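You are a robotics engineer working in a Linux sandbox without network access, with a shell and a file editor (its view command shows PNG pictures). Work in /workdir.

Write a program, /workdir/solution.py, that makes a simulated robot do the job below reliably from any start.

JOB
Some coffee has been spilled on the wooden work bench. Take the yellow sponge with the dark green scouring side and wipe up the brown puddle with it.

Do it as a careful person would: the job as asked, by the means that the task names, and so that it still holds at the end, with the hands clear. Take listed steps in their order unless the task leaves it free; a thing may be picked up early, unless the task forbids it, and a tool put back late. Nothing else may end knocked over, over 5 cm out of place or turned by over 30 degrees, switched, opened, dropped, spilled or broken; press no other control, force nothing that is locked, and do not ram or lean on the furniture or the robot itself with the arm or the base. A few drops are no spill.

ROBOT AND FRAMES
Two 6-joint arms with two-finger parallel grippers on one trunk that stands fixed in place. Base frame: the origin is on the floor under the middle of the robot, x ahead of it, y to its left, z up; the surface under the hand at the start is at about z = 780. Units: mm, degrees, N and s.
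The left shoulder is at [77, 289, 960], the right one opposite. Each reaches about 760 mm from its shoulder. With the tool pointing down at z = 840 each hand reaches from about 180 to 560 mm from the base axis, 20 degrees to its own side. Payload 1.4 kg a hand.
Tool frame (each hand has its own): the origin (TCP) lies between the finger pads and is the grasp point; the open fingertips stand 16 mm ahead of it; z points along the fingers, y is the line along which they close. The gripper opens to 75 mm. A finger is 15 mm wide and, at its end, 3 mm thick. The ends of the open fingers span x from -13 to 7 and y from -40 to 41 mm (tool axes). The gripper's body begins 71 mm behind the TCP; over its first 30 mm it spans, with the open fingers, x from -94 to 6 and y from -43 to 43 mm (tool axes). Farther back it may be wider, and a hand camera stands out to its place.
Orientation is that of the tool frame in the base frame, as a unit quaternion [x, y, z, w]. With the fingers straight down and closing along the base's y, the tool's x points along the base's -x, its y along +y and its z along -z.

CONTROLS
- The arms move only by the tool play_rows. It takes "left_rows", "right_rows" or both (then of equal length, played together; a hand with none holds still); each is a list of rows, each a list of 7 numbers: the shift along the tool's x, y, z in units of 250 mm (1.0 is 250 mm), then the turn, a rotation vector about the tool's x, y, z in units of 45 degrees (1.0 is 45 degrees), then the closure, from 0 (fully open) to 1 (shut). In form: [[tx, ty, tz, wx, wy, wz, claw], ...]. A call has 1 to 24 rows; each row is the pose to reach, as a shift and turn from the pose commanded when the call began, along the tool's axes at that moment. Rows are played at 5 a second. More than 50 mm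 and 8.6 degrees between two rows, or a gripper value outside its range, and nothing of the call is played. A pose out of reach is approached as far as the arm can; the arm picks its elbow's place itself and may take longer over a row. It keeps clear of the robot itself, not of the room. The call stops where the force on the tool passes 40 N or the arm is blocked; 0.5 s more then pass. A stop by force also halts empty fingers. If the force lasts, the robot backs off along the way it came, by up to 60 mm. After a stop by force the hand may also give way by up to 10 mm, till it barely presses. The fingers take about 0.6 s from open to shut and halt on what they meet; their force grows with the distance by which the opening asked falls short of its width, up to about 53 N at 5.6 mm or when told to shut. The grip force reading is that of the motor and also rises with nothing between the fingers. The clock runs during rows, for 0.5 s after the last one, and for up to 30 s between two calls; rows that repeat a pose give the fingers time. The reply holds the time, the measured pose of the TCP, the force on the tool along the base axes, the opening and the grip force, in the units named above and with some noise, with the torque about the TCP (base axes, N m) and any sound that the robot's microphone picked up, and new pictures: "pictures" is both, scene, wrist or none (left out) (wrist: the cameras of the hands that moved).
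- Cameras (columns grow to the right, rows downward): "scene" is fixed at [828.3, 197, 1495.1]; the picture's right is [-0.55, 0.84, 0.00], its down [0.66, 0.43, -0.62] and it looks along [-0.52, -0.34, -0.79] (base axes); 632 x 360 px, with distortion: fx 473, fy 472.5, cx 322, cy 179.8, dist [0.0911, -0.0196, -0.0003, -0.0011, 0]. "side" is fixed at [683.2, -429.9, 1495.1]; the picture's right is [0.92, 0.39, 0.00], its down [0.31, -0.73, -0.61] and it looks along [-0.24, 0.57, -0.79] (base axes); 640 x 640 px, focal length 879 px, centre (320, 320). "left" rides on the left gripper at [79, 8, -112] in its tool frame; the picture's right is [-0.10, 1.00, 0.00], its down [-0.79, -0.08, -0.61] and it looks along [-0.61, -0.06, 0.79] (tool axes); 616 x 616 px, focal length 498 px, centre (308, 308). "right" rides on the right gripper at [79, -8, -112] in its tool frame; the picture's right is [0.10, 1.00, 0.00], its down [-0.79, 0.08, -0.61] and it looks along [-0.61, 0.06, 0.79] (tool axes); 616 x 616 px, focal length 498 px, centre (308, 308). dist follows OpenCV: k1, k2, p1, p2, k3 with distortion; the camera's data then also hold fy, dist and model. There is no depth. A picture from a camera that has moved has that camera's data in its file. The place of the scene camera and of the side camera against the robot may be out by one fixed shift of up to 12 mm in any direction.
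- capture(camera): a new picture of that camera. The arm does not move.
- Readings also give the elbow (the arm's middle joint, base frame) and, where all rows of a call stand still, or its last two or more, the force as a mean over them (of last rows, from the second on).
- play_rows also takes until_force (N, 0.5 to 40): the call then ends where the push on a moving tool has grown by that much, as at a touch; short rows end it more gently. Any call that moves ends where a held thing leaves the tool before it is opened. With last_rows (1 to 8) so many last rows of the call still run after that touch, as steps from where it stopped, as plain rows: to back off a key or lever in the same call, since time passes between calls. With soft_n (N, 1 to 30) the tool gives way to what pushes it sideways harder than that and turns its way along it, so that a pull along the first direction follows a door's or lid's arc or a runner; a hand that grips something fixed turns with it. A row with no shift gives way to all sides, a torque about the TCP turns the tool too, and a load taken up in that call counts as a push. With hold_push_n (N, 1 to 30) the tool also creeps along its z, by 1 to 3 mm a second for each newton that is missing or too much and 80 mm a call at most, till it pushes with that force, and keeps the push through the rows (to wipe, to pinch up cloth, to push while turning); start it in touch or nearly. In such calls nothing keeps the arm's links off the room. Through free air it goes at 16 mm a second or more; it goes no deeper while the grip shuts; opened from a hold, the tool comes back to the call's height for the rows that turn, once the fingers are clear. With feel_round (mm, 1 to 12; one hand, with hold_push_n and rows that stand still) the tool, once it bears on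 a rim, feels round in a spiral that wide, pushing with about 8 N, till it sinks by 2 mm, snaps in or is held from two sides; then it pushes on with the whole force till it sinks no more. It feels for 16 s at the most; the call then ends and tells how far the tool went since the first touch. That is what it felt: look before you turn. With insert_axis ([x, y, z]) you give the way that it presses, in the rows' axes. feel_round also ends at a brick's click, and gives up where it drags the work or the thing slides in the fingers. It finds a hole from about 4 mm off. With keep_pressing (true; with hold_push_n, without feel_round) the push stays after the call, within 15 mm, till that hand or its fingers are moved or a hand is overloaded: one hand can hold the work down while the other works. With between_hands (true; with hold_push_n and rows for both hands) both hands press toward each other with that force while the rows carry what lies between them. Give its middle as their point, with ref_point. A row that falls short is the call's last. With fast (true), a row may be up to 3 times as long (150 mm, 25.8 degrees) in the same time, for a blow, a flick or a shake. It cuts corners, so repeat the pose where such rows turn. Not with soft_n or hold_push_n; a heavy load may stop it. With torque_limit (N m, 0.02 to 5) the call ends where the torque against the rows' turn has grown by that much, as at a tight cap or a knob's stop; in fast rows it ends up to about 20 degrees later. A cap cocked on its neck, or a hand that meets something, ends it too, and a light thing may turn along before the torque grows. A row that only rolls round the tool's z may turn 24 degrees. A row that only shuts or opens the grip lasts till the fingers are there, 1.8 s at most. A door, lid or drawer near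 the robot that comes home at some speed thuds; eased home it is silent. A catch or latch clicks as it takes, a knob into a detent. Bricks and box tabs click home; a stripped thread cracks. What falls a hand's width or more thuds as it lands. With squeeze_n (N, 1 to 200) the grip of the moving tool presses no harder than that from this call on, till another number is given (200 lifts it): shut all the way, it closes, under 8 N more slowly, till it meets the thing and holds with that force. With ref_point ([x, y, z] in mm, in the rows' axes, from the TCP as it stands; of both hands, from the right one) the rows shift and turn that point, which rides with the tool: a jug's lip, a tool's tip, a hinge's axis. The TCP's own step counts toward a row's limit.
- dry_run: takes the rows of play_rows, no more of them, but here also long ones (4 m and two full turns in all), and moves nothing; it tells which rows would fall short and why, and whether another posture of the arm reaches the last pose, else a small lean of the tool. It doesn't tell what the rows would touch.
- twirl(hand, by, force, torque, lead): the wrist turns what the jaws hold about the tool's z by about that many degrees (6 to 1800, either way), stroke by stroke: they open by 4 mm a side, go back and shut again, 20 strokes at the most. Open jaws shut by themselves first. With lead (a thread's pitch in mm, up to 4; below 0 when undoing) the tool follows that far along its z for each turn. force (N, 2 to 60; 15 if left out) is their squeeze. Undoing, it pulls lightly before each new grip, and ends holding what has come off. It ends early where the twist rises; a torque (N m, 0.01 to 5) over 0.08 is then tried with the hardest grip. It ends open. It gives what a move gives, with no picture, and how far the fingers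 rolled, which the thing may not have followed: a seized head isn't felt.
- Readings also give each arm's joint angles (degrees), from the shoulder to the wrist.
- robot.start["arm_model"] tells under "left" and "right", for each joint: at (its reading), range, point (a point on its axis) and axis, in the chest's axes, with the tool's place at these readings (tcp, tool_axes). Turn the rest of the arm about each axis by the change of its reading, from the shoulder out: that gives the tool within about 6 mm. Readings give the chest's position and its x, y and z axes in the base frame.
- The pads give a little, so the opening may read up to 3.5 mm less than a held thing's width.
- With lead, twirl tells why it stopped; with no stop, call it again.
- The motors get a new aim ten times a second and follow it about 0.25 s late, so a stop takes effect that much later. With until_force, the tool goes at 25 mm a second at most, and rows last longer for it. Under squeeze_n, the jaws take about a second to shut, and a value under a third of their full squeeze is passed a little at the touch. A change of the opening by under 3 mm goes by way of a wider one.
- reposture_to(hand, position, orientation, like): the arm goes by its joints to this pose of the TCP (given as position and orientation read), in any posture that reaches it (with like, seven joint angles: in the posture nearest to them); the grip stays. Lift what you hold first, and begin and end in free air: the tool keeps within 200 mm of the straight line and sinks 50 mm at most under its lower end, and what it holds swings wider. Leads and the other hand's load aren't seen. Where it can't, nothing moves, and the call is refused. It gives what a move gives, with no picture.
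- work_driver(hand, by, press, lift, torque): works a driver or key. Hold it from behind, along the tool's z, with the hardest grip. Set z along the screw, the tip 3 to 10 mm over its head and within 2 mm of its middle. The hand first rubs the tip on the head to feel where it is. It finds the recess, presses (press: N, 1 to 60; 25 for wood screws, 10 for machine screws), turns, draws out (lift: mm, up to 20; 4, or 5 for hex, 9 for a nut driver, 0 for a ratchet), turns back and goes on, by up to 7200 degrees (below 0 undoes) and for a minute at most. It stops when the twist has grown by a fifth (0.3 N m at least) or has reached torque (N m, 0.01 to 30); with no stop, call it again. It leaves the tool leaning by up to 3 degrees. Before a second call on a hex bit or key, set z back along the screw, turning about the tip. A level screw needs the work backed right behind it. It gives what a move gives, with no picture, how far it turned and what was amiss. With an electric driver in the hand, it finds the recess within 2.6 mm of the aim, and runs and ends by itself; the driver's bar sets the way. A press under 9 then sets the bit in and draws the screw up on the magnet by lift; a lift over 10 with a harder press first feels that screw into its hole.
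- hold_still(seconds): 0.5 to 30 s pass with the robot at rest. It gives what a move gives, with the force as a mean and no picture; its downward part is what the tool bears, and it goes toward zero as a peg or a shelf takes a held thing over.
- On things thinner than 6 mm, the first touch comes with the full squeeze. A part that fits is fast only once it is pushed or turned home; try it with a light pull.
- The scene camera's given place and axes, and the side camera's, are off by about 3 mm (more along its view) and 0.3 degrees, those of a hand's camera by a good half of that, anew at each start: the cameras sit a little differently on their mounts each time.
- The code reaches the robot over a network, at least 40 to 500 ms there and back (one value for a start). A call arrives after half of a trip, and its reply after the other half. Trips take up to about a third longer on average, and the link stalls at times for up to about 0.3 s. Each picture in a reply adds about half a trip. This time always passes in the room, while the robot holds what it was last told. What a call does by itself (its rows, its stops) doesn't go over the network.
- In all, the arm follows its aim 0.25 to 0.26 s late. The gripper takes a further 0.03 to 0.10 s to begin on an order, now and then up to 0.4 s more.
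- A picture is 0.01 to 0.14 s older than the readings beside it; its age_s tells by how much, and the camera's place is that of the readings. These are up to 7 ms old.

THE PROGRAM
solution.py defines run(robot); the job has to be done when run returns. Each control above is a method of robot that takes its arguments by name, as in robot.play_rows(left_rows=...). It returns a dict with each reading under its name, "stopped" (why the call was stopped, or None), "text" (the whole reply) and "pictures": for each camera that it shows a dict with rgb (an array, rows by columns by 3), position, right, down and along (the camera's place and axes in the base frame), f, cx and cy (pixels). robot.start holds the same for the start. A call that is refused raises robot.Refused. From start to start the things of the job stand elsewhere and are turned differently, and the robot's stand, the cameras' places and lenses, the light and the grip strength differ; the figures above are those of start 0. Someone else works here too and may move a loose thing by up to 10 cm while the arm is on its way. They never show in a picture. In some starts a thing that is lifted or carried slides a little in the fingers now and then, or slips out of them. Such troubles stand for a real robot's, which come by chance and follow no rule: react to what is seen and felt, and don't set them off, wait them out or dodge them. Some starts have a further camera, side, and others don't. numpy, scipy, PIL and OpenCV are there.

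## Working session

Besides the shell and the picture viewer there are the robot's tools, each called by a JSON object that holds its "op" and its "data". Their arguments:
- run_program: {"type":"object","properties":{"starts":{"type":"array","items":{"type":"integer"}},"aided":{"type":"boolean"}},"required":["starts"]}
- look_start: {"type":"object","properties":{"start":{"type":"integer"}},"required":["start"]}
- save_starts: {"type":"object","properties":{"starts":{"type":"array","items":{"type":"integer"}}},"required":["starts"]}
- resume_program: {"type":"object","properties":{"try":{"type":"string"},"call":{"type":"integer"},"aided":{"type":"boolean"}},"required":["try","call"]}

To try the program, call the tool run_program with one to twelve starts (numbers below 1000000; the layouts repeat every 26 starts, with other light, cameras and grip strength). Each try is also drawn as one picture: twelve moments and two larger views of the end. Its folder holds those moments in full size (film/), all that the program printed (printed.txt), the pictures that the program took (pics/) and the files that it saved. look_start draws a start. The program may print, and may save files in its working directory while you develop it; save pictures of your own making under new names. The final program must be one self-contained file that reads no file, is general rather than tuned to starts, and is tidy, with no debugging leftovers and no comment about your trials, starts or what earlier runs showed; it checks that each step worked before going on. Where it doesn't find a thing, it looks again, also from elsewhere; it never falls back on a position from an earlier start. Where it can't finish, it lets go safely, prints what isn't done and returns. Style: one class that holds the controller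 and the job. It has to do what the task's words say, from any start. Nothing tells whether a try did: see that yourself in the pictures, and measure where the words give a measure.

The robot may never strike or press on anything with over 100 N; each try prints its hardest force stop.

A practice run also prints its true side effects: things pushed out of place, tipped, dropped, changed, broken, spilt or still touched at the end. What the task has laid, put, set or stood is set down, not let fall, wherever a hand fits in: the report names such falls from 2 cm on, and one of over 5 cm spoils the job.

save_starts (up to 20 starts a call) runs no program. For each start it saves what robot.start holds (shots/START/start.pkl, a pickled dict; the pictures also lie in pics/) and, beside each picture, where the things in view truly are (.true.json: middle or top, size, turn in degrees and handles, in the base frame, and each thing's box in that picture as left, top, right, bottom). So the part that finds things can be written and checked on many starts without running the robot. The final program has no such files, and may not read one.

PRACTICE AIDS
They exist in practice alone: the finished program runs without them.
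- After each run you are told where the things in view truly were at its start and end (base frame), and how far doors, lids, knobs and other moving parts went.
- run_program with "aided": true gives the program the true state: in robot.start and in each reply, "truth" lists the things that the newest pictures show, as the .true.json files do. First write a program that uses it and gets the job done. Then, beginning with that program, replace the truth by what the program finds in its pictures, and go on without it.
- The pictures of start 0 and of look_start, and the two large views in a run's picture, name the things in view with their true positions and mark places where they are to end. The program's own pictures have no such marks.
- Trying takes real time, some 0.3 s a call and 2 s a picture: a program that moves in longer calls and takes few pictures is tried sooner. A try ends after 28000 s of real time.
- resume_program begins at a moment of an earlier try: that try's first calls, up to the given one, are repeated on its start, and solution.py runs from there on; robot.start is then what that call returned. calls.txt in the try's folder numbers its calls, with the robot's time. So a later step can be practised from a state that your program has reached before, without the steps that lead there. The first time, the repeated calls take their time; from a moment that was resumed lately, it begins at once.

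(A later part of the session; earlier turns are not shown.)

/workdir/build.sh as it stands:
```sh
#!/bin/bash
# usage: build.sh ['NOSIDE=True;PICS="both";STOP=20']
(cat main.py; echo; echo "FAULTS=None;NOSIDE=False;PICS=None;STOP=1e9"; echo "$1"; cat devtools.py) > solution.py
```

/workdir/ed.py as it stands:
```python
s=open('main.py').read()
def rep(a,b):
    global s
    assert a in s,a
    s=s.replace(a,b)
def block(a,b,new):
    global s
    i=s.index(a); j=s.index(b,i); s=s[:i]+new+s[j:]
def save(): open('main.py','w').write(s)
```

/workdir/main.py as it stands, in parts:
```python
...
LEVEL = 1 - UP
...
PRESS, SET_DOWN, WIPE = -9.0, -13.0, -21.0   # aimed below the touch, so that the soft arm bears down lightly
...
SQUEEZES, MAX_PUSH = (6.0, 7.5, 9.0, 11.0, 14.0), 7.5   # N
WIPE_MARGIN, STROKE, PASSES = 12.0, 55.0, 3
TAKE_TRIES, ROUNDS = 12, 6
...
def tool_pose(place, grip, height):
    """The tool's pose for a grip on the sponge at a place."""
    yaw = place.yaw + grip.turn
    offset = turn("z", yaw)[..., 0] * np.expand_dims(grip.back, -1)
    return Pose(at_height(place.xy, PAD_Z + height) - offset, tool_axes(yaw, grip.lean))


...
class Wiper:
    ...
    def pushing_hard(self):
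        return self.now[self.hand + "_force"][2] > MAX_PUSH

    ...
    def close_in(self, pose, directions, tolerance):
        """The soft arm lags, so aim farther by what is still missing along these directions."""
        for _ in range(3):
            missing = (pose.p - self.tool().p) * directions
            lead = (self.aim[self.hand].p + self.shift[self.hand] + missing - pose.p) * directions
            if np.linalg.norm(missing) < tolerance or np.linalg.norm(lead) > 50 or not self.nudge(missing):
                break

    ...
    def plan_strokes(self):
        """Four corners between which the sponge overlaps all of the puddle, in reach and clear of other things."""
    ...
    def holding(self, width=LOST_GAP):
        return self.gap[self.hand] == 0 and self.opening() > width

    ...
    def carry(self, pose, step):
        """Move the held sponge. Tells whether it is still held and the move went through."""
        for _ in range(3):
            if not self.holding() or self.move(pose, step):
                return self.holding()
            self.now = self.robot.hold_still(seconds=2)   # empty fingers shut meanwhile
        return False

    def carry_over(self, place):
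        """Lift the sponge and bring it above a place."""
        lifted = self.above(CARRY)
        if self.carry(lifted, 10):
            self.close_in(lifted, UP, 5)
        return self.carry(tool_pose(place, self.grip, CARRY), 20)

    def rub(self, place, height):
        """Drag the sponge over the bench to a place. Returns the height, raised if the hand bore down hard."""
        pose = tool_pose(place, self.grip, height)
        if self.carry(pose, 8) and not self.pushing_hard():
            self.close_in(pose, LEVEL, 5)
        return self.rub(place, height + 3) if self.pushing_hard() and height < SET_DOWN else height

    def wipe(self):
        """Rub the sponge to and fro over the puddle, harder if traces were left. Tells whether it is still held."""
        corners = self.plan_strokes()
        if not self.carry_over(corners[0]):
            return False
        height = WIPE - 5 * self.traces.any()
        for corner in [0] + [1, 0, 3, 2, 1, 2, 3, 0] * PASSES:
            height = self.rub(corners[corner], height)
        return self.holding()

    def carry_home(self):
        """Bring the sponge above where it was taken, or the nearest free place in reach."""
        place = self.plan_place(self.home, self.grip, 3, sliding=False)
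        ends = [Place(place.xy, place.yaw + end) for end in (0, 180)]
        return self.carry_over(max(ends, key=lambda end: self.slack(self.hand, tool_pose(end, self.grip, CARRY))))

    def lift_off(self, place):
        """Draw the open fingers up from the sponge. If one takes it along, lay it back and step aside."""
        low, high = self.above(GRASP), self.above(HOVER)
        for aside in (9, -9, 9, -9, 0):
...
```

View /workdir/pics/v1.png

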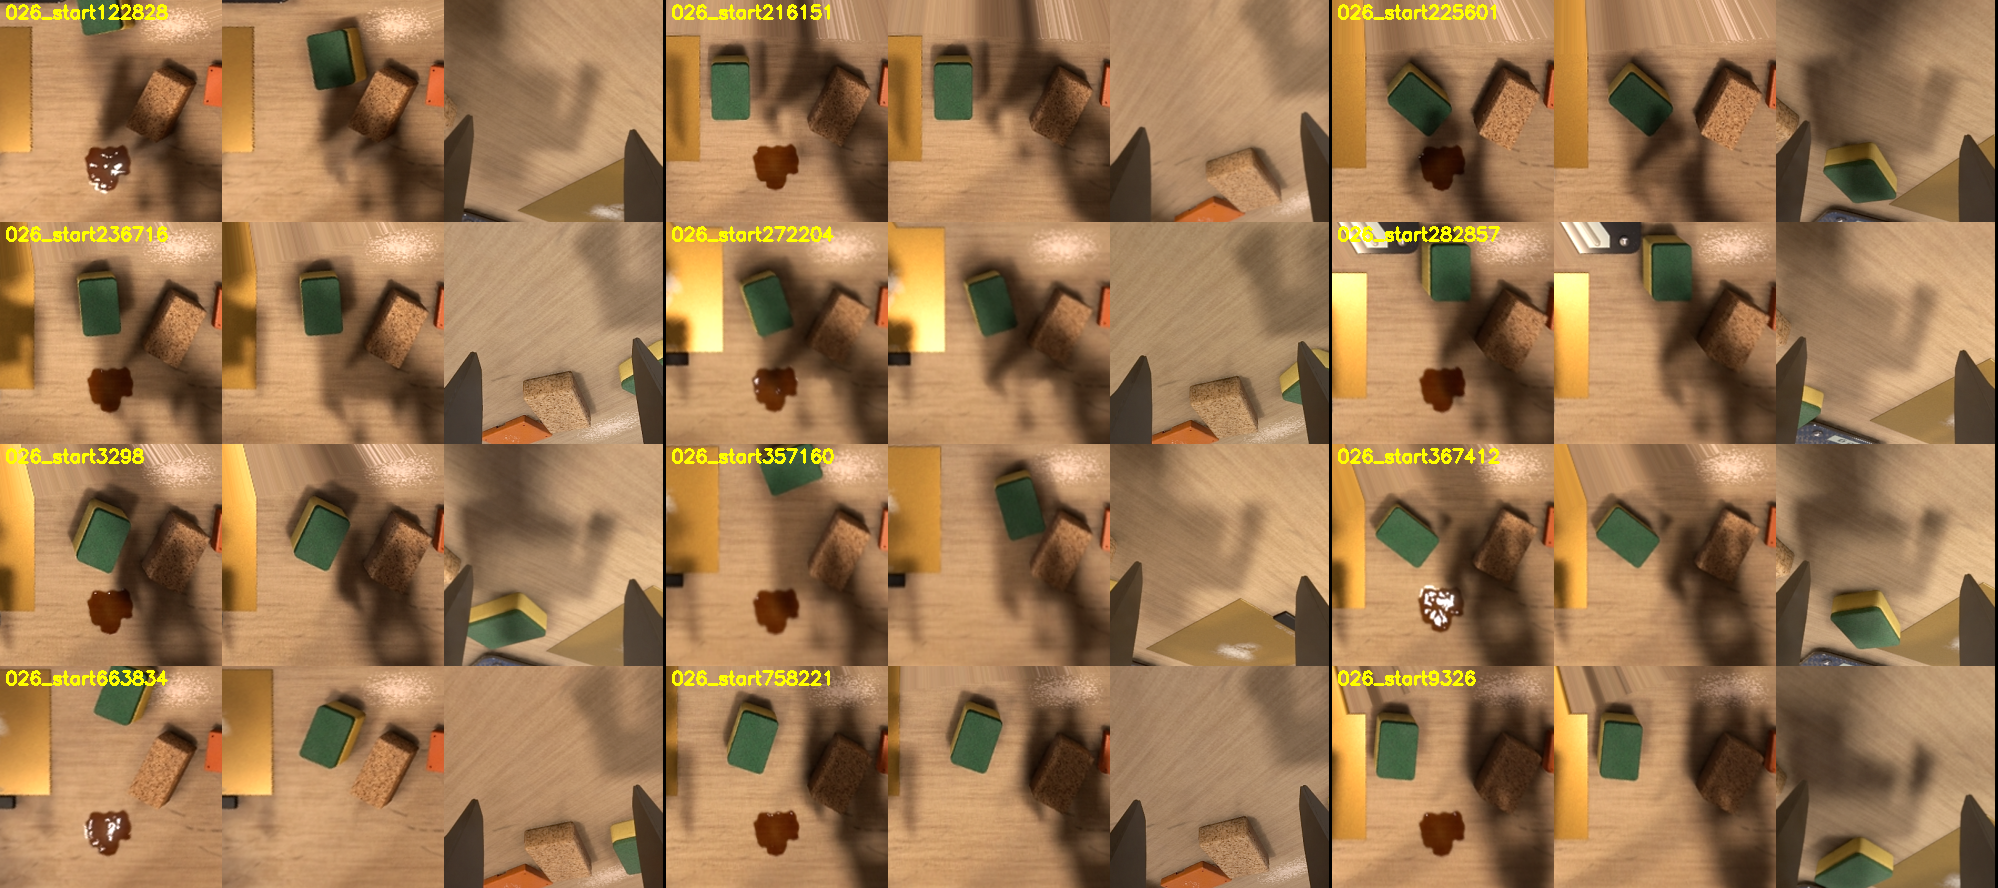

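View /workdir/runs/026_start272204/film.png

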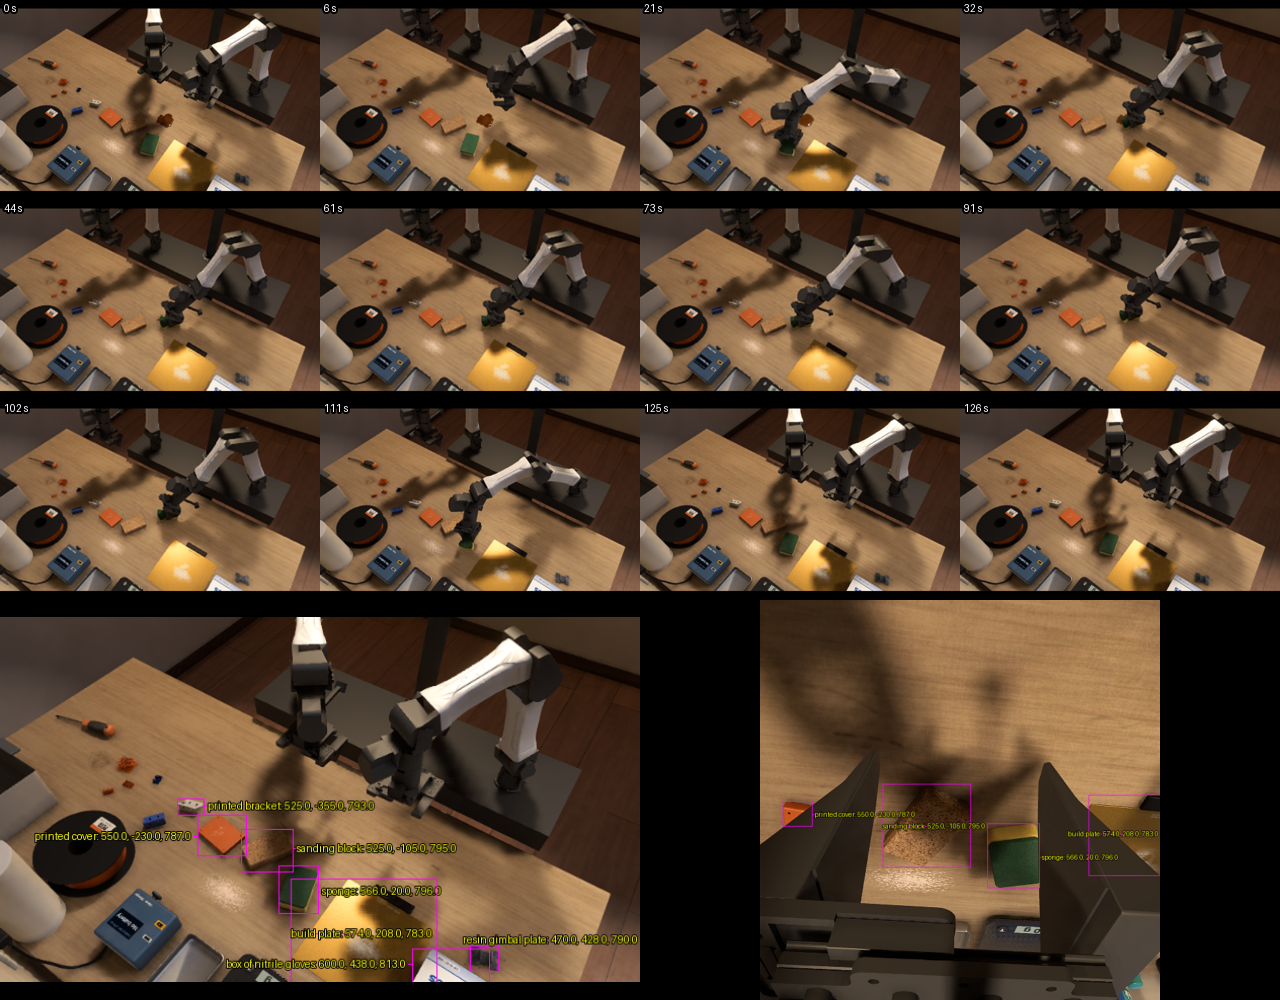

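```bash
cd /workdir && cat devtools.py; cat wst.py
```

```text
# ---- dev only
import pickle, time, traceback
np.set_printoptions(precision=1,suppress=True,linewidth=250)
def _f(v):
    if isinstance(v,Pose): return f'Pose({v.p} yaw {bearing(v.R[:,0]):.1f} tilt {np.degrees(np.arccos(np.clip(v.R[2,2],-1,1))):.1f})'
    if isinstance(v,Place): return f'Place({v.xy} {v.yaw:.1f})'
    if isinstance(v,(tuple,list)): return '('+', '.join(_f(x) for x in v)+')'
    if isinstance(v,dict): return 'pic'
    if isinstance(v,np.ndarray) and v.size>20: return f'mask({v.sum()*4} at {MAP[v].mean(0)[:2] if v.any() else 0})'
    if isinstance(v,(float,np.floating)): return f'{v:.1f}'
    return str(v)[:40]
class Spy:
    def __init__(s,robot):
        s._r=robot; s.start=robot.start; s.Refused=robot.Refused; s.out=open('dbg.txt','w'); s.n=0; s.j=None
        if NOSIDE: s.start=dict(s.start,pictures={k:v for k,v in s.start['pictures'].items() if k!='side'})
    def say(s,*a): print(f'[{s.n}]',*a,file=s.out,flush=True)
    def __getattr__(s,name):
        def f(**kw):
            if PICS and name=='play_rows': kw['pictures']=PICS
            if s.n>=STOP: raise SystemError('stop')
            r=getattr(s._r,name)(**kw); s.n+=1
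            t=[(x['centre'],x['top_z'],x.get('turn')) for x in r.get('truth',[]) if x['name']=='sponge'] if r['pictures'] else ''
            if name=='play_rows':
                h='left' if 'left_rows' in kw else 'right'; s.t=r['time']
                ex=[l for l in r['text'].split('\n') if not l.startswith(('time','left_','right_','chest','left joints','right joints')) and l.strip()]
                s.say('   ',h[0],len(kw[h+'_rows']),'t',r['time'],np.array(r[h+'_position'])+s.j.shift[h],'F',r[h+'_force'],'gap',r[h+'_finger_gap'],r[h+'_grip_force'],r['stopped'] or '',*[e[:160] for e in ex],*t)
            else: s.say('   ',name,kw,*t)
            return r
        return f
def run(robot):
    spy=Spy(robot); ev=[]
    def trace(owner,name):
        fn=owner[name] if isinstance(owner,dict) else getattr(owner,name)
        def g(*a,**k):
            r=fn(*a,**k); extra=''
            if name=='calibrate': extra=f'shift {j.shift[j.hand]} twist {Rotation.from_matrix(j.twist[j.hand]).as_rotvec(degrees=True)}'
            if name=='fit_free' and r is not None: extra=f'tcp in sponge {r.R.T@(j.tool().p-r.p)}'
            if name=='survey': cv2.imwrite(f'clutter{spy.n:03d}.png',(j.clutter[::-1,::-1]*255).astype(np.uint8))
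            spy.say(name,'' if name in('calibrate','fit_free','find_traces') else _f(a),'->',_f(r),extra)
            if name in EVENTS: ev.append(f'{name}'+(f'={r}' if r is not None else '')+(a[0][0] if name=='work_with' else ''))
            return r
        if isinstance(owner,dict): owner[name]=g
        else: setattr(owner,name,g)
    EVENTS='lift_off work_with look_closely grasp draw_nearer wipe carry_home coffee_left bench_is_clean right_it'.split()
    j=spy.j=Wiper(spy)
    if FAULTS: inject(j,FAULTS[[int(x['centre'][0]) for x in robot.start['truth'] if x['name']=='sponge'][0]])
    for n in EVENTS+'survey calibrate plan_grip plan_press plan_place plan_strokes hover release rub pinch'.split():
        if hasattr(j,n): trace(j,n)
    for n in 'fit_level fit_free find_puddle find_traces'.split(): trace(globals(),n)
    try: j.run()
    except SystemError: pass
    print(*ev,'| calls',spy.n,'t',spy.t)

def inject(j,fault):
    print('FAULT',fault)
    G=globals()
    def nth(owner,name,ns,fn):
        get=(lambda:owner[name]) if isinstance(owner,dict) else (lambda:getattr(owner,name))
        old=get(); c=[0]
        def g(*a,**k):
            c[0]+=1
            return fn(old,*a,**k) if c[0] in ns else old(*a,**k)
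        if isinstance(owner,dict): owner[name]=g
        else: setattr(owner,name,g)
    def off(p,x,y,t): return Place(p.xy+[x,y],p.yaw+t)
    if fault[0]=='drop':
        def drop(old,place):
            lifted=j.above(CARRY); j.carry(lifted,10); j.close_in(lifted,UP,5)
            play=j.robot.play_rows
            def p2(**kw):
                rows=kw[j.hand+'_rows']; k=int(len(rows)*fault[2])
                for r in rows[k:]: r[6]=0
                del j.robot.play_rows; r=play(**kw)
                return play(**{j.hand+'_rows':[[0]*6+[1]]*3},pictures='none')
            j.robot.play_rows=p2
            return j.carry(tool_pose(place,j.grip,CARRY),20)
        nth(j,'carry_over',[fault[1]],drop)
    if fault[0]=='moved': nth(G,'fit_level',[1],lambda old,*a:off(old(*a),*fault[1:]))
    if fault[0]=='late': nth(j,'grasp',[1],lambda old,p,g:old(off(p,*fault[1:]),g))
    if fault[0]=='partial': nth(j,'plan_strokes',[1],lambda old:[off(p,*fault[1:]) for p in old()])
    if fault[0]=='hidden': nth(G,'fit_level',range(1,fault[1]+1),lambda old,*a:None)
    if fault[0]=='blind': nth(G,'fit_level',range(999),lambda old,p,q:old(p,q) if p['position'][2]<1200 and p['rgb'].shape[0]==p['rgb'].shape[1] else None)
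import sys,re,numpy as np
for run in sys.argv[1:]:
    L=open(run+'/dbg.txt').read().split('\n'); on=False; V=[]; tw=''; H=[]; P=[]; lo=[]
    for i,l in enumerate(L):
        if 'twist' in l: tw=l[l.index('twist'):]
        if 'plan_strokes' in l: on=True
        if 'wipe ()' in l: on=False
        if '] rub' in l: H.append(float(l.split('->')[1]))
        if '] pinch' in l: P.append([re.search(r'gap ([\d.]+)',x)[1] for x in L[i-3:i] if 'gap' in x])
        if '] lift_off' in l:
            j=i
            while 'carry_home' not in L[j] and 'pinch' not in L[j]: j-=1
            lo.append([re.search(r'tilt ([\d.]+)|None',x)[0] for x in L[j:i] if 'fit_free' in x])
        m=re.search(r't [\d.]+ \[([^\]]+)\] F \[([^\]]+)\] gap ([\d.]+) ([\d.]+)',l)
        if on and m:
            v=[*map(float,m[1].split()),*map(float,m[2].split(',')),float(m[3]),float(m[4]),'stopped' in l]
            if v[2]<812 and v[0]<530: V.append(v)
    if not V: print(run,'no wipe'); continue
    V=np.array(V); print(run[5:],len(V),'h',max(H),'Fz',np.percentile(V[:,5],[50,90,100]).round(1),'pinch',*P,'gap',V[:,6].min(),V[:,6].max(),'stops',sum('stopped' in l for l in L),*lo)
```

```bash
cd /workdir && cp main.py main_v4.py && ./build.sh && echo ok
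```

```text
ok
```

{"op": "run_program", "data": {"starts": [272204,357160], "aided": true}}

```text
start 272204: the program ran to its end; ended at 117 s after 92 calls; force stops 0; side effects: none; picture: runs/027_start272204/film.png
truly, at the start (base frame, mm): sponge middle [566.0, 24.0, 796.0]; sanding block middle [525.0, -105.0, 795.0], turned -28.0 degrees; printed cover middle [550.0, -230.0, 787.0], turned -98.0 degrees; build plate middle [574.0, 208.0, 783.0], turned -90.0 degrees; resin gimbal plate middle [470.0, 428.0, 790.0], turned -70.0 degrees; printed bracket middle [525.0, -355.0, 793.0], turned -75.0 degrees; box of nitrile gloves middle [600.0, 438.0, 813.0], turned -90.0 degrees
truly, at the end (base frame, mm): sponge middle [566.0, 20.0, 796.0]; sanding block middle [525.0, -105.0, 795.0], turned -28.0 degrees; printed cover middle [550.0, -230.0, 787.0], turned -98.0 degrees; build plate middle [574.0, 208.0, 783.0], turned -90.0 degrees; resin gimbal plate middle [470.0, 428.0, 790.0], turned -70.0 degrees; printed bracket middle [525.0, -355.0, 793.0], turned -75.0 degrees; box of nitrile gloves middle [600.0, 438.0, 813.0], turned -90.0 degrees
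truly, parts that move: bench scale tare button slides from 0 (shut) to 2 (open) mm: -0 at the start, -0 to -0 on the way, -0 at the end; charger start button slides from 0 (shut) to 2 (open) mm: -0 at the start, -0 to -0 on the way, -0 at the end; charger mode dial turns from 0 (shut) to 180 (open) degrees: 0 at the start, 0 to 0 on the way, 0 at the end
The coffee is wiped up.
work_withl look_closely=True grasp=True wipe=True carry_home=True coffee_left=False lift_off coffee_left=False bench_is_clean=True | calls 92 t 116.9

start 357160: the program ran to its end; ended at 237 s after 185 calls; force stops 0; side effects: none; picture: runs/027_start357160/film.png
truly, at the start (base frame, mm): sponge middle [671.0, -71.0, 796.0]; sanding block middle [525.0, -155.0, 795.0], turned -28.0 degrees; printed cover middle [550.0, -280.0, 787.0], turned -98.0 degrees; build plate middle [574.0, 166.0, 783.0], turned -90.0 degrees; printed bracket middle [525.0, -405.0, 793.0], turned -75.0 degrees; resin gimbal plate middle [470.0, 386.0, 790.0], turned -70.0 degrees
truly, at the end (base frame, mm): sponge middle [611.0, -93.0, 796.0]; sanding block middle [525.0, -155.0, 795.0], turned -28.0 degrees; printed cover middle [550.0, -280.0, 787.0], turned -98.0 degrees; build plate middle [574.0, 166.0, 783.0], turned -90.0 degrees; printed bracket middle [525.0, -405.0, 793.0], turned -75.0 degrees; resin gimbal plate middle [470.0, 386.0, 790.0], turned -70.0 degrees
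truly, parts that move: bench scale tare button slides from 0 (shut) to 2 (open) mm: -0 at the start, -0 to -0 on the way, -0 at the end; charger mode dial turns from 0 (shut) to 180 (open) degrees: 0 at the start, 0 to 0 on the way, 0 at the end; charger start button slides from 0 (shut) to 2 (open) mm: -0 at the start, -0 to -0 on the way, -0 at the end
The coffee is wiped up.
work_withr look_closely=True draw_nearer work_withr look_closely=True draw_nearer work_withr look_closely=True draw_nearer work_withr look_closely=True grasp=True wipe=True carry_home=True coffee_left=False lift_off coffee_left=False bench_is_clean=True | calls 185 t 236.6
```

```bash
cd /workdir && cat > solution.py <<'EOF'
def run(robot):
    print(robot.start["text"])
    robot.capture(camera="left"); robot.capture(camera="scene")
    if "side" in robot.start.get("pictures", {}): robot.capture(camera="side")
    r=robot.hold_still(seconds=1)
    print({k:v for k,v in r.items() if k.startswith("left")})
EOF
sed -n '/grasp/,$p' runs/027_start272204/dbg.txt | cut -c1-170 | head -40; grep -E "plan_|draw_nearer|survey" runs/027_start357160/dbg.txt | cut -c1-200
```

```text
[22] grasp (Place([564.7  29.9] 18.5), (0, 39, 2)) -> True 
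[22] plan_strokes () -> (Place([395.2  44.9] -40.6), Place([436.9   9.1] -40.6), Place([409.5 -22.9] -40.6), Place([367.8  12.9] -40.6)) 
[23]     l 6 t 25.7 [561.8  28.9 841.8] F [-8.6, 6.5, -2.2] gap 45.2 6.9 
[24]     l 2 t 27.2 [562.2  29.7 852. ] F [-1.0, 0.9, -1.5] gap 42.2 7.3 
[25]     l 9 t 29.6 [393.8  48.3 848.9] F [6.3, -3.9, -1.4] gap 42.2 7.4 
[26]     l 8 t 31.8 [398.6  43.4 803.1] F [-1.6, 2.5, 8.4] gap 42.9 8.2 
[27]     l 1 t 32.5 [398.6  43.4 803.5] F [-2.0, 2.6, 5.7] gap 42.6 7.8 
[28]     l 1 t 33.3 [398.3  43.4 803.7] F [2.3, 0.0, 3.4] gap 42.6 7.9 
[29]     l 1 t 34.1 [396.6  44.1 803.9] F [4.8, -1.1, 2.0] gap 42.6 8.0 
[29] rub (Place([395.2  44.9] -40.6), -18.0) -> -18.0 
[29] rub (Place([395.2  44.9] -40.6), -21.0) -> -18.0 
[30]     l 9 t 36.4 [403.4  38.9 800.9] F [-17.0, 12.5, 21.3] gap 42.4 7.5 
[31]     l 1 t 37.2 [406.4  36.5 801.3] F [-12.6, 9.0, 17.6] gap 42.4 7.5 
[32]     l 1 t 38.0 [425.5  20.3 803.2] F [-6.0, 5.6, 5.8] gap 42.7 7.9 
[33]     l 2 t 39.0 [445.7   3.  805.2] F [-6.3, 4.4, 2.2] gap 42.7 8.0 
[34]     l 2 t 39.9 [444.6   3.1 805.7] F [4.9, -2.8, -0.1] gap 42.7 7.7 
[35]     l 2 t 40.9 [435.6   9.2 806.5] F [5.5, -4.2, -1.7] gap 42.7 7.0 
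[35] rub (Place([436.9   9.1] -40.6), -12.0) -> -12.0 
[35] rub (Place([436.9   9.1] -40.6), -15.0) -> -12.0 
[35] rub (Place([436.9   9.1] -40.6), -18.0) -> -12.0 
[36]     l 6 t 42.7 [401.5  37.9 806.2] F [3.7, -3.8, -0.5] gap 42.7 6.7 
[37]     l 2 t 43.6 [393.8  45.7 805.9] F [2.6, -3.5, -0.8] gap 42.7 7.6 
[37] rub (Place([395.2  44.9] -40.6), -12.0) -> -12.0 
[38]     l 6 t 45.4 [371.   14.5 805.7] F [-2.9, 4.0, 1.8] gap 42.7 7.2 
[38] rub (Place([367.8  12.9] -40.6), -12.0) -> -12.0 
[39]     l 7 t 47.4 [409.2 -20.7 805.3] F [-5.4, 4.8, 3.3] gap 42.7 7.6 
[39] rub (Place([409.5 -22.9] -40.6), -12.0) -> -12.0 
[40]     l 6 t 49.2 [433.3   4.5 806.6] F [-4.5, 1.5, -0.2] gap 42.7 7.3 
[41]     l 1 t 49.9 [437.6  10.1 806.5] F [-0.5, -1.2, 1.2] gap 42.7 6.9 
[41] rub (Place([436.9   9.1] -40.6), -12.0) -> -12.0 
[42]     l 6 t 51.7 [412.3 -20.7 806.5] F [-1.0, 1.2, 2.3] gap 42.7 7.3 
[42] rub (Place([409.5 -22.9] -40.6), -12.0) -> -12.0 
[43]     l 7 t 53.7 [374.4   8.5 806.4] F [5.0, -4.1, -1.2] gap 42.7 8.2 
[44]     l 2 t 54.6 [367.1  13.8 806.1] F [4.1, -1.9, -0.6] gap 42.7 7.3 
[44] rub (Place([367.8  12.9] -40.6), -12.0) -> -12.0 
[45]     l 6 t 56.4 [393.3  40.4 805.3] F [-5.0, 2.3, 1.6] gap 42.7 7.5 
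[46]     l 1 t 57.2 [396.3  44.2 805.6] F [0.6, -3.4, 2.9] gap 42.7 7.4 
[46] rub (Place([395.2  44.9] -40.6), -12.0) -> -12.0 
[47]     l 8 t 59.4 [436.6  11.2 804.6] F [-4.6, 4.6, 3.1] gap 42.7 7.8 
[47] rub (Place([436.9   9.1] -40.6), -12.0) -> -12.0 
[2] survey () -> Place([656.5 -67.7] -69.0) 
[2] plan_grip (left, Place([656.5 -67.7] -69.0)) -> ((0, 42, 16), -70.2) 
[2] plan_press (left, Place([656.5 -67.7] -69.0), Place([656.5 -67.7] -69.0)) -> ((37.4, 45, 22), -11.8) 
[2] plan_grip (right, Place([656.5 -67.7] -69.0)) -> ((180, 18, 2), -129.1) 
[2] plan_press (right, Place([656.5 -67.7] -69.0), Place([656.5 -67.7] -69.0)) -> ((90.3, 42, 2), 17.3) 
[9] plan_grip (right, Place([656.5 -67.7] -69.0)) -> ((0, 18, 2), -141.9) 
[9] plan_place (Place([656.5 -67.7] -69.0), (0, 36, 2), 25) -> Place([596.5 -82.7] -144.0) 
[9] plan_press (right, Place([656.5 -67.7] -69.0), Place([656.5 -67.7] -144.0)) -> ((125.3, 45, 22), 2.8) 
[29] draw_nearer (Place([656.5 -67.7] -69.0)) -> None 
[33] survey () -> Place([670.2 -71.5] 39.2) 
[33] plan_grip (left, Place([670.2 -71.5] 39.2)) -> ((0, 42, 2), -160.1) 
[33] plan_press (left, Place([670.2 -71.5] 39.2), Place([670.2 -71.5] 39.2)) -> ((-70.6, 45, 22), -25.4) 
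[33] plan_grip (right, Place([670.2 -71.5] 39.2)) -> ((0, 42, 16), -17.2) 
[33] plan_press (right, Place([670.2 -71.5] 39.2), Place([670.2 -71.5] 39.2)) -> ((-18.7, 45, 14), 11.0) 
[40] plan_grip (right, Place([670.2 -71.5] 39.2)) -> ((0, 42, 16), -12.9) 
[40] plan_place (Place([670.2 -71.5] 39.2), (0, 36, 2), 25) -> Place([595.2 -71.5] 24.2) 
[40] plan_press (right, Place([670.2 -71.5] 39.2), Place([670.2 -71.5] 24.2)) -> ((-8.7, 45, 10), 8.4) 
[54] draw_nearer (Place([670.2 -71.5] 39.2)) -> None 
[58] survey () -> Place([675.7 -70.8] 25.0) 
[58] plan_grip (left, Place([675.7 -70.8] 25.0)) -> ((0, 42, 16), -125.4) 
[58] plan_press (left, Place([675.7 -70.8] 25.0), Place([675.7 -70.8] 25.0)) -> ((-56.0, 45, 22), -29.8) 
[58] plan_grip (right, Place([675.7 -70.8] 25.0)) -> ((0, 42, 16), -12.9) 
[58] plan_press (right, Place([675.7 -70.8] 25.0), Place([675.7 -70.8] 25.0)) -> ((-4.5, 45, 18), 11.3) 
[65] plan_grip (right, Place([675.7 -70.8] 25.0)) -> ((0, 42, 16), -10.8) 
[65] plan_place (Place([675.7 -70.8] 25.0), (0, 36, 2), 25) -> Place([600.7 -85.8] 25.0) 
[65] plan_press (right, Place([675.7 -70.8] 25.0), Place([600.7 -85.8] 25.0)) -> ((-4.5, 45, 10), 5.7) 
[87] draw_nearer (Place([675.7 -70.8] 25.0)) -> None 
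[92] survey () -> Place([600.3 -88.6] 26.2) 
[92] plan_grip (left, Place([600.3 -88.6] 26.2)) -> ((0, 42, 16), -88.9) 
[92] plan_press (left, Place([600.3 -88.6] 26.2), Place([600.3 -88.6] 26.2)) -> ((-61.9, 45, 10), 11.3) 
[92] plan_grip (right, Place([600.3 -88.6] 26.2)) -> ((0, 36, 2), 26.0) 
[92] plan_press (right, Place([600.3 -88.6] 26.2), Place([600.3 -88.6] 26.2)) -> ((-44.9, 39, 2), 22.1) 
[99] plan_grip (right, Place([600.3 -88.6] 26.2)) -> ((0, 39, 2), 30.7) 
[113] plan_strokes () -> (Place([353.1 -55.7] 47.6), Place([390.1 -15.1] 47.6), Place([425.4 -47.3] 47.6), Place([388.4 -87.9] 47.6)) 
[166] plan_place (Place([599.  -85.6] 26.7), (0, 39, 2), 3) -> Place([599.  -85.6] 26.7) 
```

{"op": "resume_program", "data": {"try": "026_start272204", "call": 35, "aided": true}}

```text
start 272204: the program ran to its end; ended at 40 s after 3 calls; force stops 1, the hardest at 40 N; side effects: sponge is still touched; sponge was laid on the spill, not wiped over it; picture: runs/028_start272204/film.png
truly, at the start (base frame, mm): sponge middle [566.0, 24.0, 796.0]; sanding block middle [525.0, -105.0, 795.0], turned -28.0 degrees; printed cover middle [550.0, -230.0, 787.0], turned -98.0 degrees; build plate middle [574.0, 208.0, 783.0], turned -90.0 degrees; resin gimbal plate middle [470.0, 428.0, 790.0], turned -70.0 degrees; printed bracket middle [525.0, -355.0, 793.0], turned -75.0 degrees; box of nitrile gloves middle [600.0, 438.0, 813.0], turned -90.0 degrees
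truly, at the end (base frame, mm): sponge middle [433.0, 18.0, 796.0]; sanding block middle [525.0, -105.0, 795.0], turned -28.0 degrees; build plate middle [574.0, 208.0, 783.0], turned -90.0 degrees; printed cover middle [550.0, -230.0, 787.0], turned -98.0 degrees; support offcut middle [510.0, -495.0, 784.0], turned 20.0 degrees; bench scale tare button middle [764.0, 43.0, 799.0], slid to -0.0 (shut 0.0, open 2.0); printed bracket middle [525.0, -355.0, 793.0], turned -75.0 degrees; failed print middle [520.0, -600.0, 791.0], turned -80.0 degrees; support offcut middle [565.0, -545.0, 784.0], turned -80.0 degrees; charger start button middle [769.0, -174.0, 808.0], slid to -0.0 (shut 0.0, open 2.0); printed bracket middle [610.0, -400.0, 793.0], turned -35.0 degrees; charger mode dial middle [760.0, -226.0, 808.0], turned to 0.0 degrees (shut 0.0, open 180.0); resin gimbal plate middle [470.0, 428.0, 790.0], turned -70.0 degrees; bench scale middle [850.0, 98.0, 789.0], turned -90.0 degrees; support offcut middle [610.0, -570.0, 784.0], turned -30.0 degrees; steel charging tray middle [870.0, -60.0, 791.0], turned -90.0 degrees
truly, parts that move: bench scale tare button slides from 0 (shut) to 2 (open) mm: -0 at the start, -0 to -0 on the way, -0 at the end; charger start button slides from 0 (shut) to 2 (open) mm: -0 at the start, -0 to -0 on the way, -0 at the end; charger mode dial turns from 0 (shut) to 180 (open) degrees: 0 at the start, 0 to 0 on the way, 0 at the end
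time: 38.2
left_position: [428.9, 10.6, 804.7]
left_orientation: [0.319, 0.889, -0.122, 0.305]
left_force: [-0.3, 0.0, 1.9]
left_torque: [0.03, 0.08, 0.0]
left_finger_gap: 44.4
left_grip_force: 6.9
left_joint angles: [37.3, 32.4, 0.0, 111.4, -2.0, 87.3, -1.3]
left_elbow: [187.4, 200.8, 1183.7]
right_position: [278.5, -399.4, 999.5]
right_orientation: [0.0, 1.0, -0.005, 0.001]
right_force: [0.3, 0.4, 0.5]
right_torque: [0.01, 0.04, -0.02]
right_finger_gap: 74.7
right_grip_force: 0.1
right_joint angles: [-20.4, 1.7, 0.0, 98.4, 79.6, 90.5, -20.4]
right_elbow: [84.6, -309.3, 1224.0]
left joints allow a turn about the tool's z of: [120.0, -120.0]
chest position: [0.1, -0.0, 960.1]
chest axes: [[1.0, 0.0, 0.0], [0.0, 1.0, 0.0], [0.0, 0.0, 1.0]]
stops so far: 1, the hardest at 40 N
stopped in row 1 (left hand): the force on the tool passed its limit at 40 N (the readings are from after the stop); the commanded pose is now the measured one
{'left_position': [429.0, 10.5, 804.8], 'left_orientation': [0.32, 0.889, -0.123, 0.304], 'left_force': [-1.2, 0.6, 1.1], 'left_mean force': [-0.21, 0.77, 1.33], 'left_torque': [0.02, 0.05, 0.0], 'left_finger_gap': 44.4, 'left_grip_force': 7.6, 'left_joint angles': [37.3, 32.4, 0.0, 111.3, -2.0, 87.3, -1.3], 'left_elbow': [187.4, 200.8, 1183.7]}
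```

```bash
cd /workdir && cp main.py solution.py && python wst.py runs/024_* runs/025_* runs/027_* | cut -c1-150; ls runs/028_start272204/pics | tail -5
```

```text
024_start60 59 h -18.0 Fz [1.5 5.3 8.3] pinch ['55.4', '54.4', '48.8'] gap 41.6 41.6 stops 0 ['tilt 0.3', 'tilt 0.2']
024_start69 55 h -21.0 Fz [2.1 3.4 4.9] pinch ['55.8', '52.8', '46.5'] gap 42.6 43.2 stops 0 ['tilt 0.3', 'tilt 0.1']
024_start71 56 h -21.0 Fz [1.1 3.8 6.7] pinch ['55.0', '51.0'] gap 52.7 53.2 stops 0 ['tilt 0.3', 'tilt 0.1']
024_start73 45 h -21.0 Fz [1.  3.6 4.2] pinch ['55.2', '52.2', '47.6'] gap 47.6 47.6 stops 0 ['tilt 0.4', 'tilt 0.1']
024_start74 42 h -15.0 Fz [ 0.8  3.3 17.7] pinch ['56.0', '52.0', '49.3'] gap 46.4 49.2 stops 0 ['tilt 0.4', 'tilt 0.2']
024_start80 52 h -21.0 Fz [1.2 3.5 5.3] pinch ['55.8', '52.8', '49.6'] gap 46.9 46.9 stops 0 ['tilt 0.5', 'tilt 0.1']
024_start84 53 h -21.0 Fz [2.  5.8 7. ] pinch ['56.3', '53.0', '49.9'] gap 47.0 47.0 stops 0 ['tilt 0.3', 'tilt 0.1']
024_start86 50 h -15.0 Fz [2.9 6.2 9.4] pinch ['55.8', '52.6', '46.6'] gap 43.4 43.8 stops 0 ['tilt 0.4', 'tilt 0.0']
024_start88 55 h -21.0 Fz [0.9 3.4 5.9] pinch ['52.5', '49.5'] gap 49.4 49.5 stops 0 ['tilt 0.5', 'tilt 0.1']
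024_start91 59 h -21.0 Fz [2.4 5.3 6.8] pinch ['53.4', '50.1'] gap 46.7 47.3 stops 0 ['tilt 0.5', 'tilt 0.1']
024_start94 46 h -21.0 Fz [1.4 4.1 5.9] pinch ['55.9', '52.9', '48.0'] gap 44.8 45.2 stops 0 ['tilt 0.2', 'tilt 0.1']
024_start98 53 h -21.0 Fz [1.8 4.2 6.6] pinch ['53.0', '49.0'] gap 50.9 51.5 stops 0 ['tilt 0.3', 'tilt 0.1']
025_start32 51 h -12.0 Fz [ 3.5  6.  13.6] pinch ['55.0', '51.9'] gap 51.7 52.1 stops 0 ['tilt 0.2', 'tilt 0.0']
025_start36 110 h -21.0 Fz [1.6 5.3 7.1] pinch ['53.4', '50.1'] gap 50.1 50.3 stops 0 ['tilt 0.6', 'tilt 0.1']
025_start38 57 h -21.0 Fz [1.5 4.6 5.3] pinch ['56.3', '50.0'] ['55.9', '53.0', '49.4'] gap 46.2 46.7 stops 0 ['tilt 0.4', 'tilt 0.1']
025_start39 58 h -21.0 Fz [2.6 5.2 6.6] pinch ['53.2', '50.1'] gap 46.8 47.3 stops 0 ['tilt 0.5', 'tilt 0.1']
025_start42 56 h -21.0 Fz [1.1 4.5 6.3] pinch ['55.8', '52.7', '51.6'] gap 51.2 51.2 stops 0 ['tilt 0.3', 'tilt 0.1']
025_start46 50 h -21.0 Fz [2.8 5.  5.9] pinch ['56.2', '53.0', '48.1'] ['52.3', '49.7'] gap 46.4 47.0 stops 0 ['tilt 0.1', 'tilt 0.1']
025_start47 94 h -21.0 Fz [1.8 4.6 5.8] pinch ['53.1', '50.0'] ['56.1', '52.1', '49.2'] gap 46.5 50.8 stops 0 ['tilt 0.4', 'tilt 0.1']
025_start48 46 h -15.0 Fz [ 1.5  3.8 16.1] pinch ['56.1', '53.0', '49.8'] gap 47.0 47.2 stops 0 ['tilt 0.2', 'tilt 0.1']
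025_start51 57 h -21.0 Fz [0.7 4.3 5.1] pinch ['55.5', '52.2', '46.4'] gap 46.1 46.7 stops 0 ['tilt 0.3', 'tilt 0.1']
027_start272204 47 h -12.0 Fz [ 1.9  4.5 21.3] pinch ['55.4', '54.1', '47.3'] gap 42.4 42.9 stops 0 ['tilt 0.4', 'tilt 0.1']
027_start357160 50 h -18.0 Fz [3.2 6.  9.2] pinch ['55.2', '52.0', '49.3'] gap 46.1 46.2 stops 0 ['tilt 0.3', 'tilt 0.1']
043_left.json
043_left.png
044_scene.json
044_scene.png
```

```bash
cd /workdir && cat > e31.py <<'EOF'
from ed import *
block('''    def rub(self, place, height):''','''    def carry_home(self):''','''    def rub(self, place, height):
        """Drag the sponge over the bench to a place. Returns the height, raised if the hand bore down hard."""
        pose = tool_pose(place, self.grip, height)
        if self.carry(pose, 8) and not self.pushing_hard():
            self.close_in(pose, LEVEL, 5)
        if self.pushing_hard() and height < SET_DOWN:
            return self.rub(place, min(height + 3, SET_DOWN))
        return height

    def wipe(self):
        """Rub the sponge to and fro over the puddle. Tells whether it is still held.

        The pressure builds up stroke by stroke, and goes higher if traces were left before.
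        """
        corners = self.plan_strokes()
        if not self.carry_over(corners[0]):
            return False
        height, lowest = SET_DOWN, WIPE - 5 * self.traces.any()
        for corner in [0] + [1, 0, 3, 2, 1, 2, 3, 0] * PASSES:
            reached = self.rub(corners[corner], height)
            if reached > height:
                lowest = reached
            height = max(reached - SINK, lowest)
        return self.holding()

''')
rep("WIPE_MARGIN, STROKE, PASSES = 12.0, 55.0, 3","WIPE_MARGIN, STROKE, SINK, PASSES = 12.0, 55.0, 0.6, 4")
save()
EOF
python e31.py && ./build.sh 'PASSES=2'
```

```text
(no output)
```

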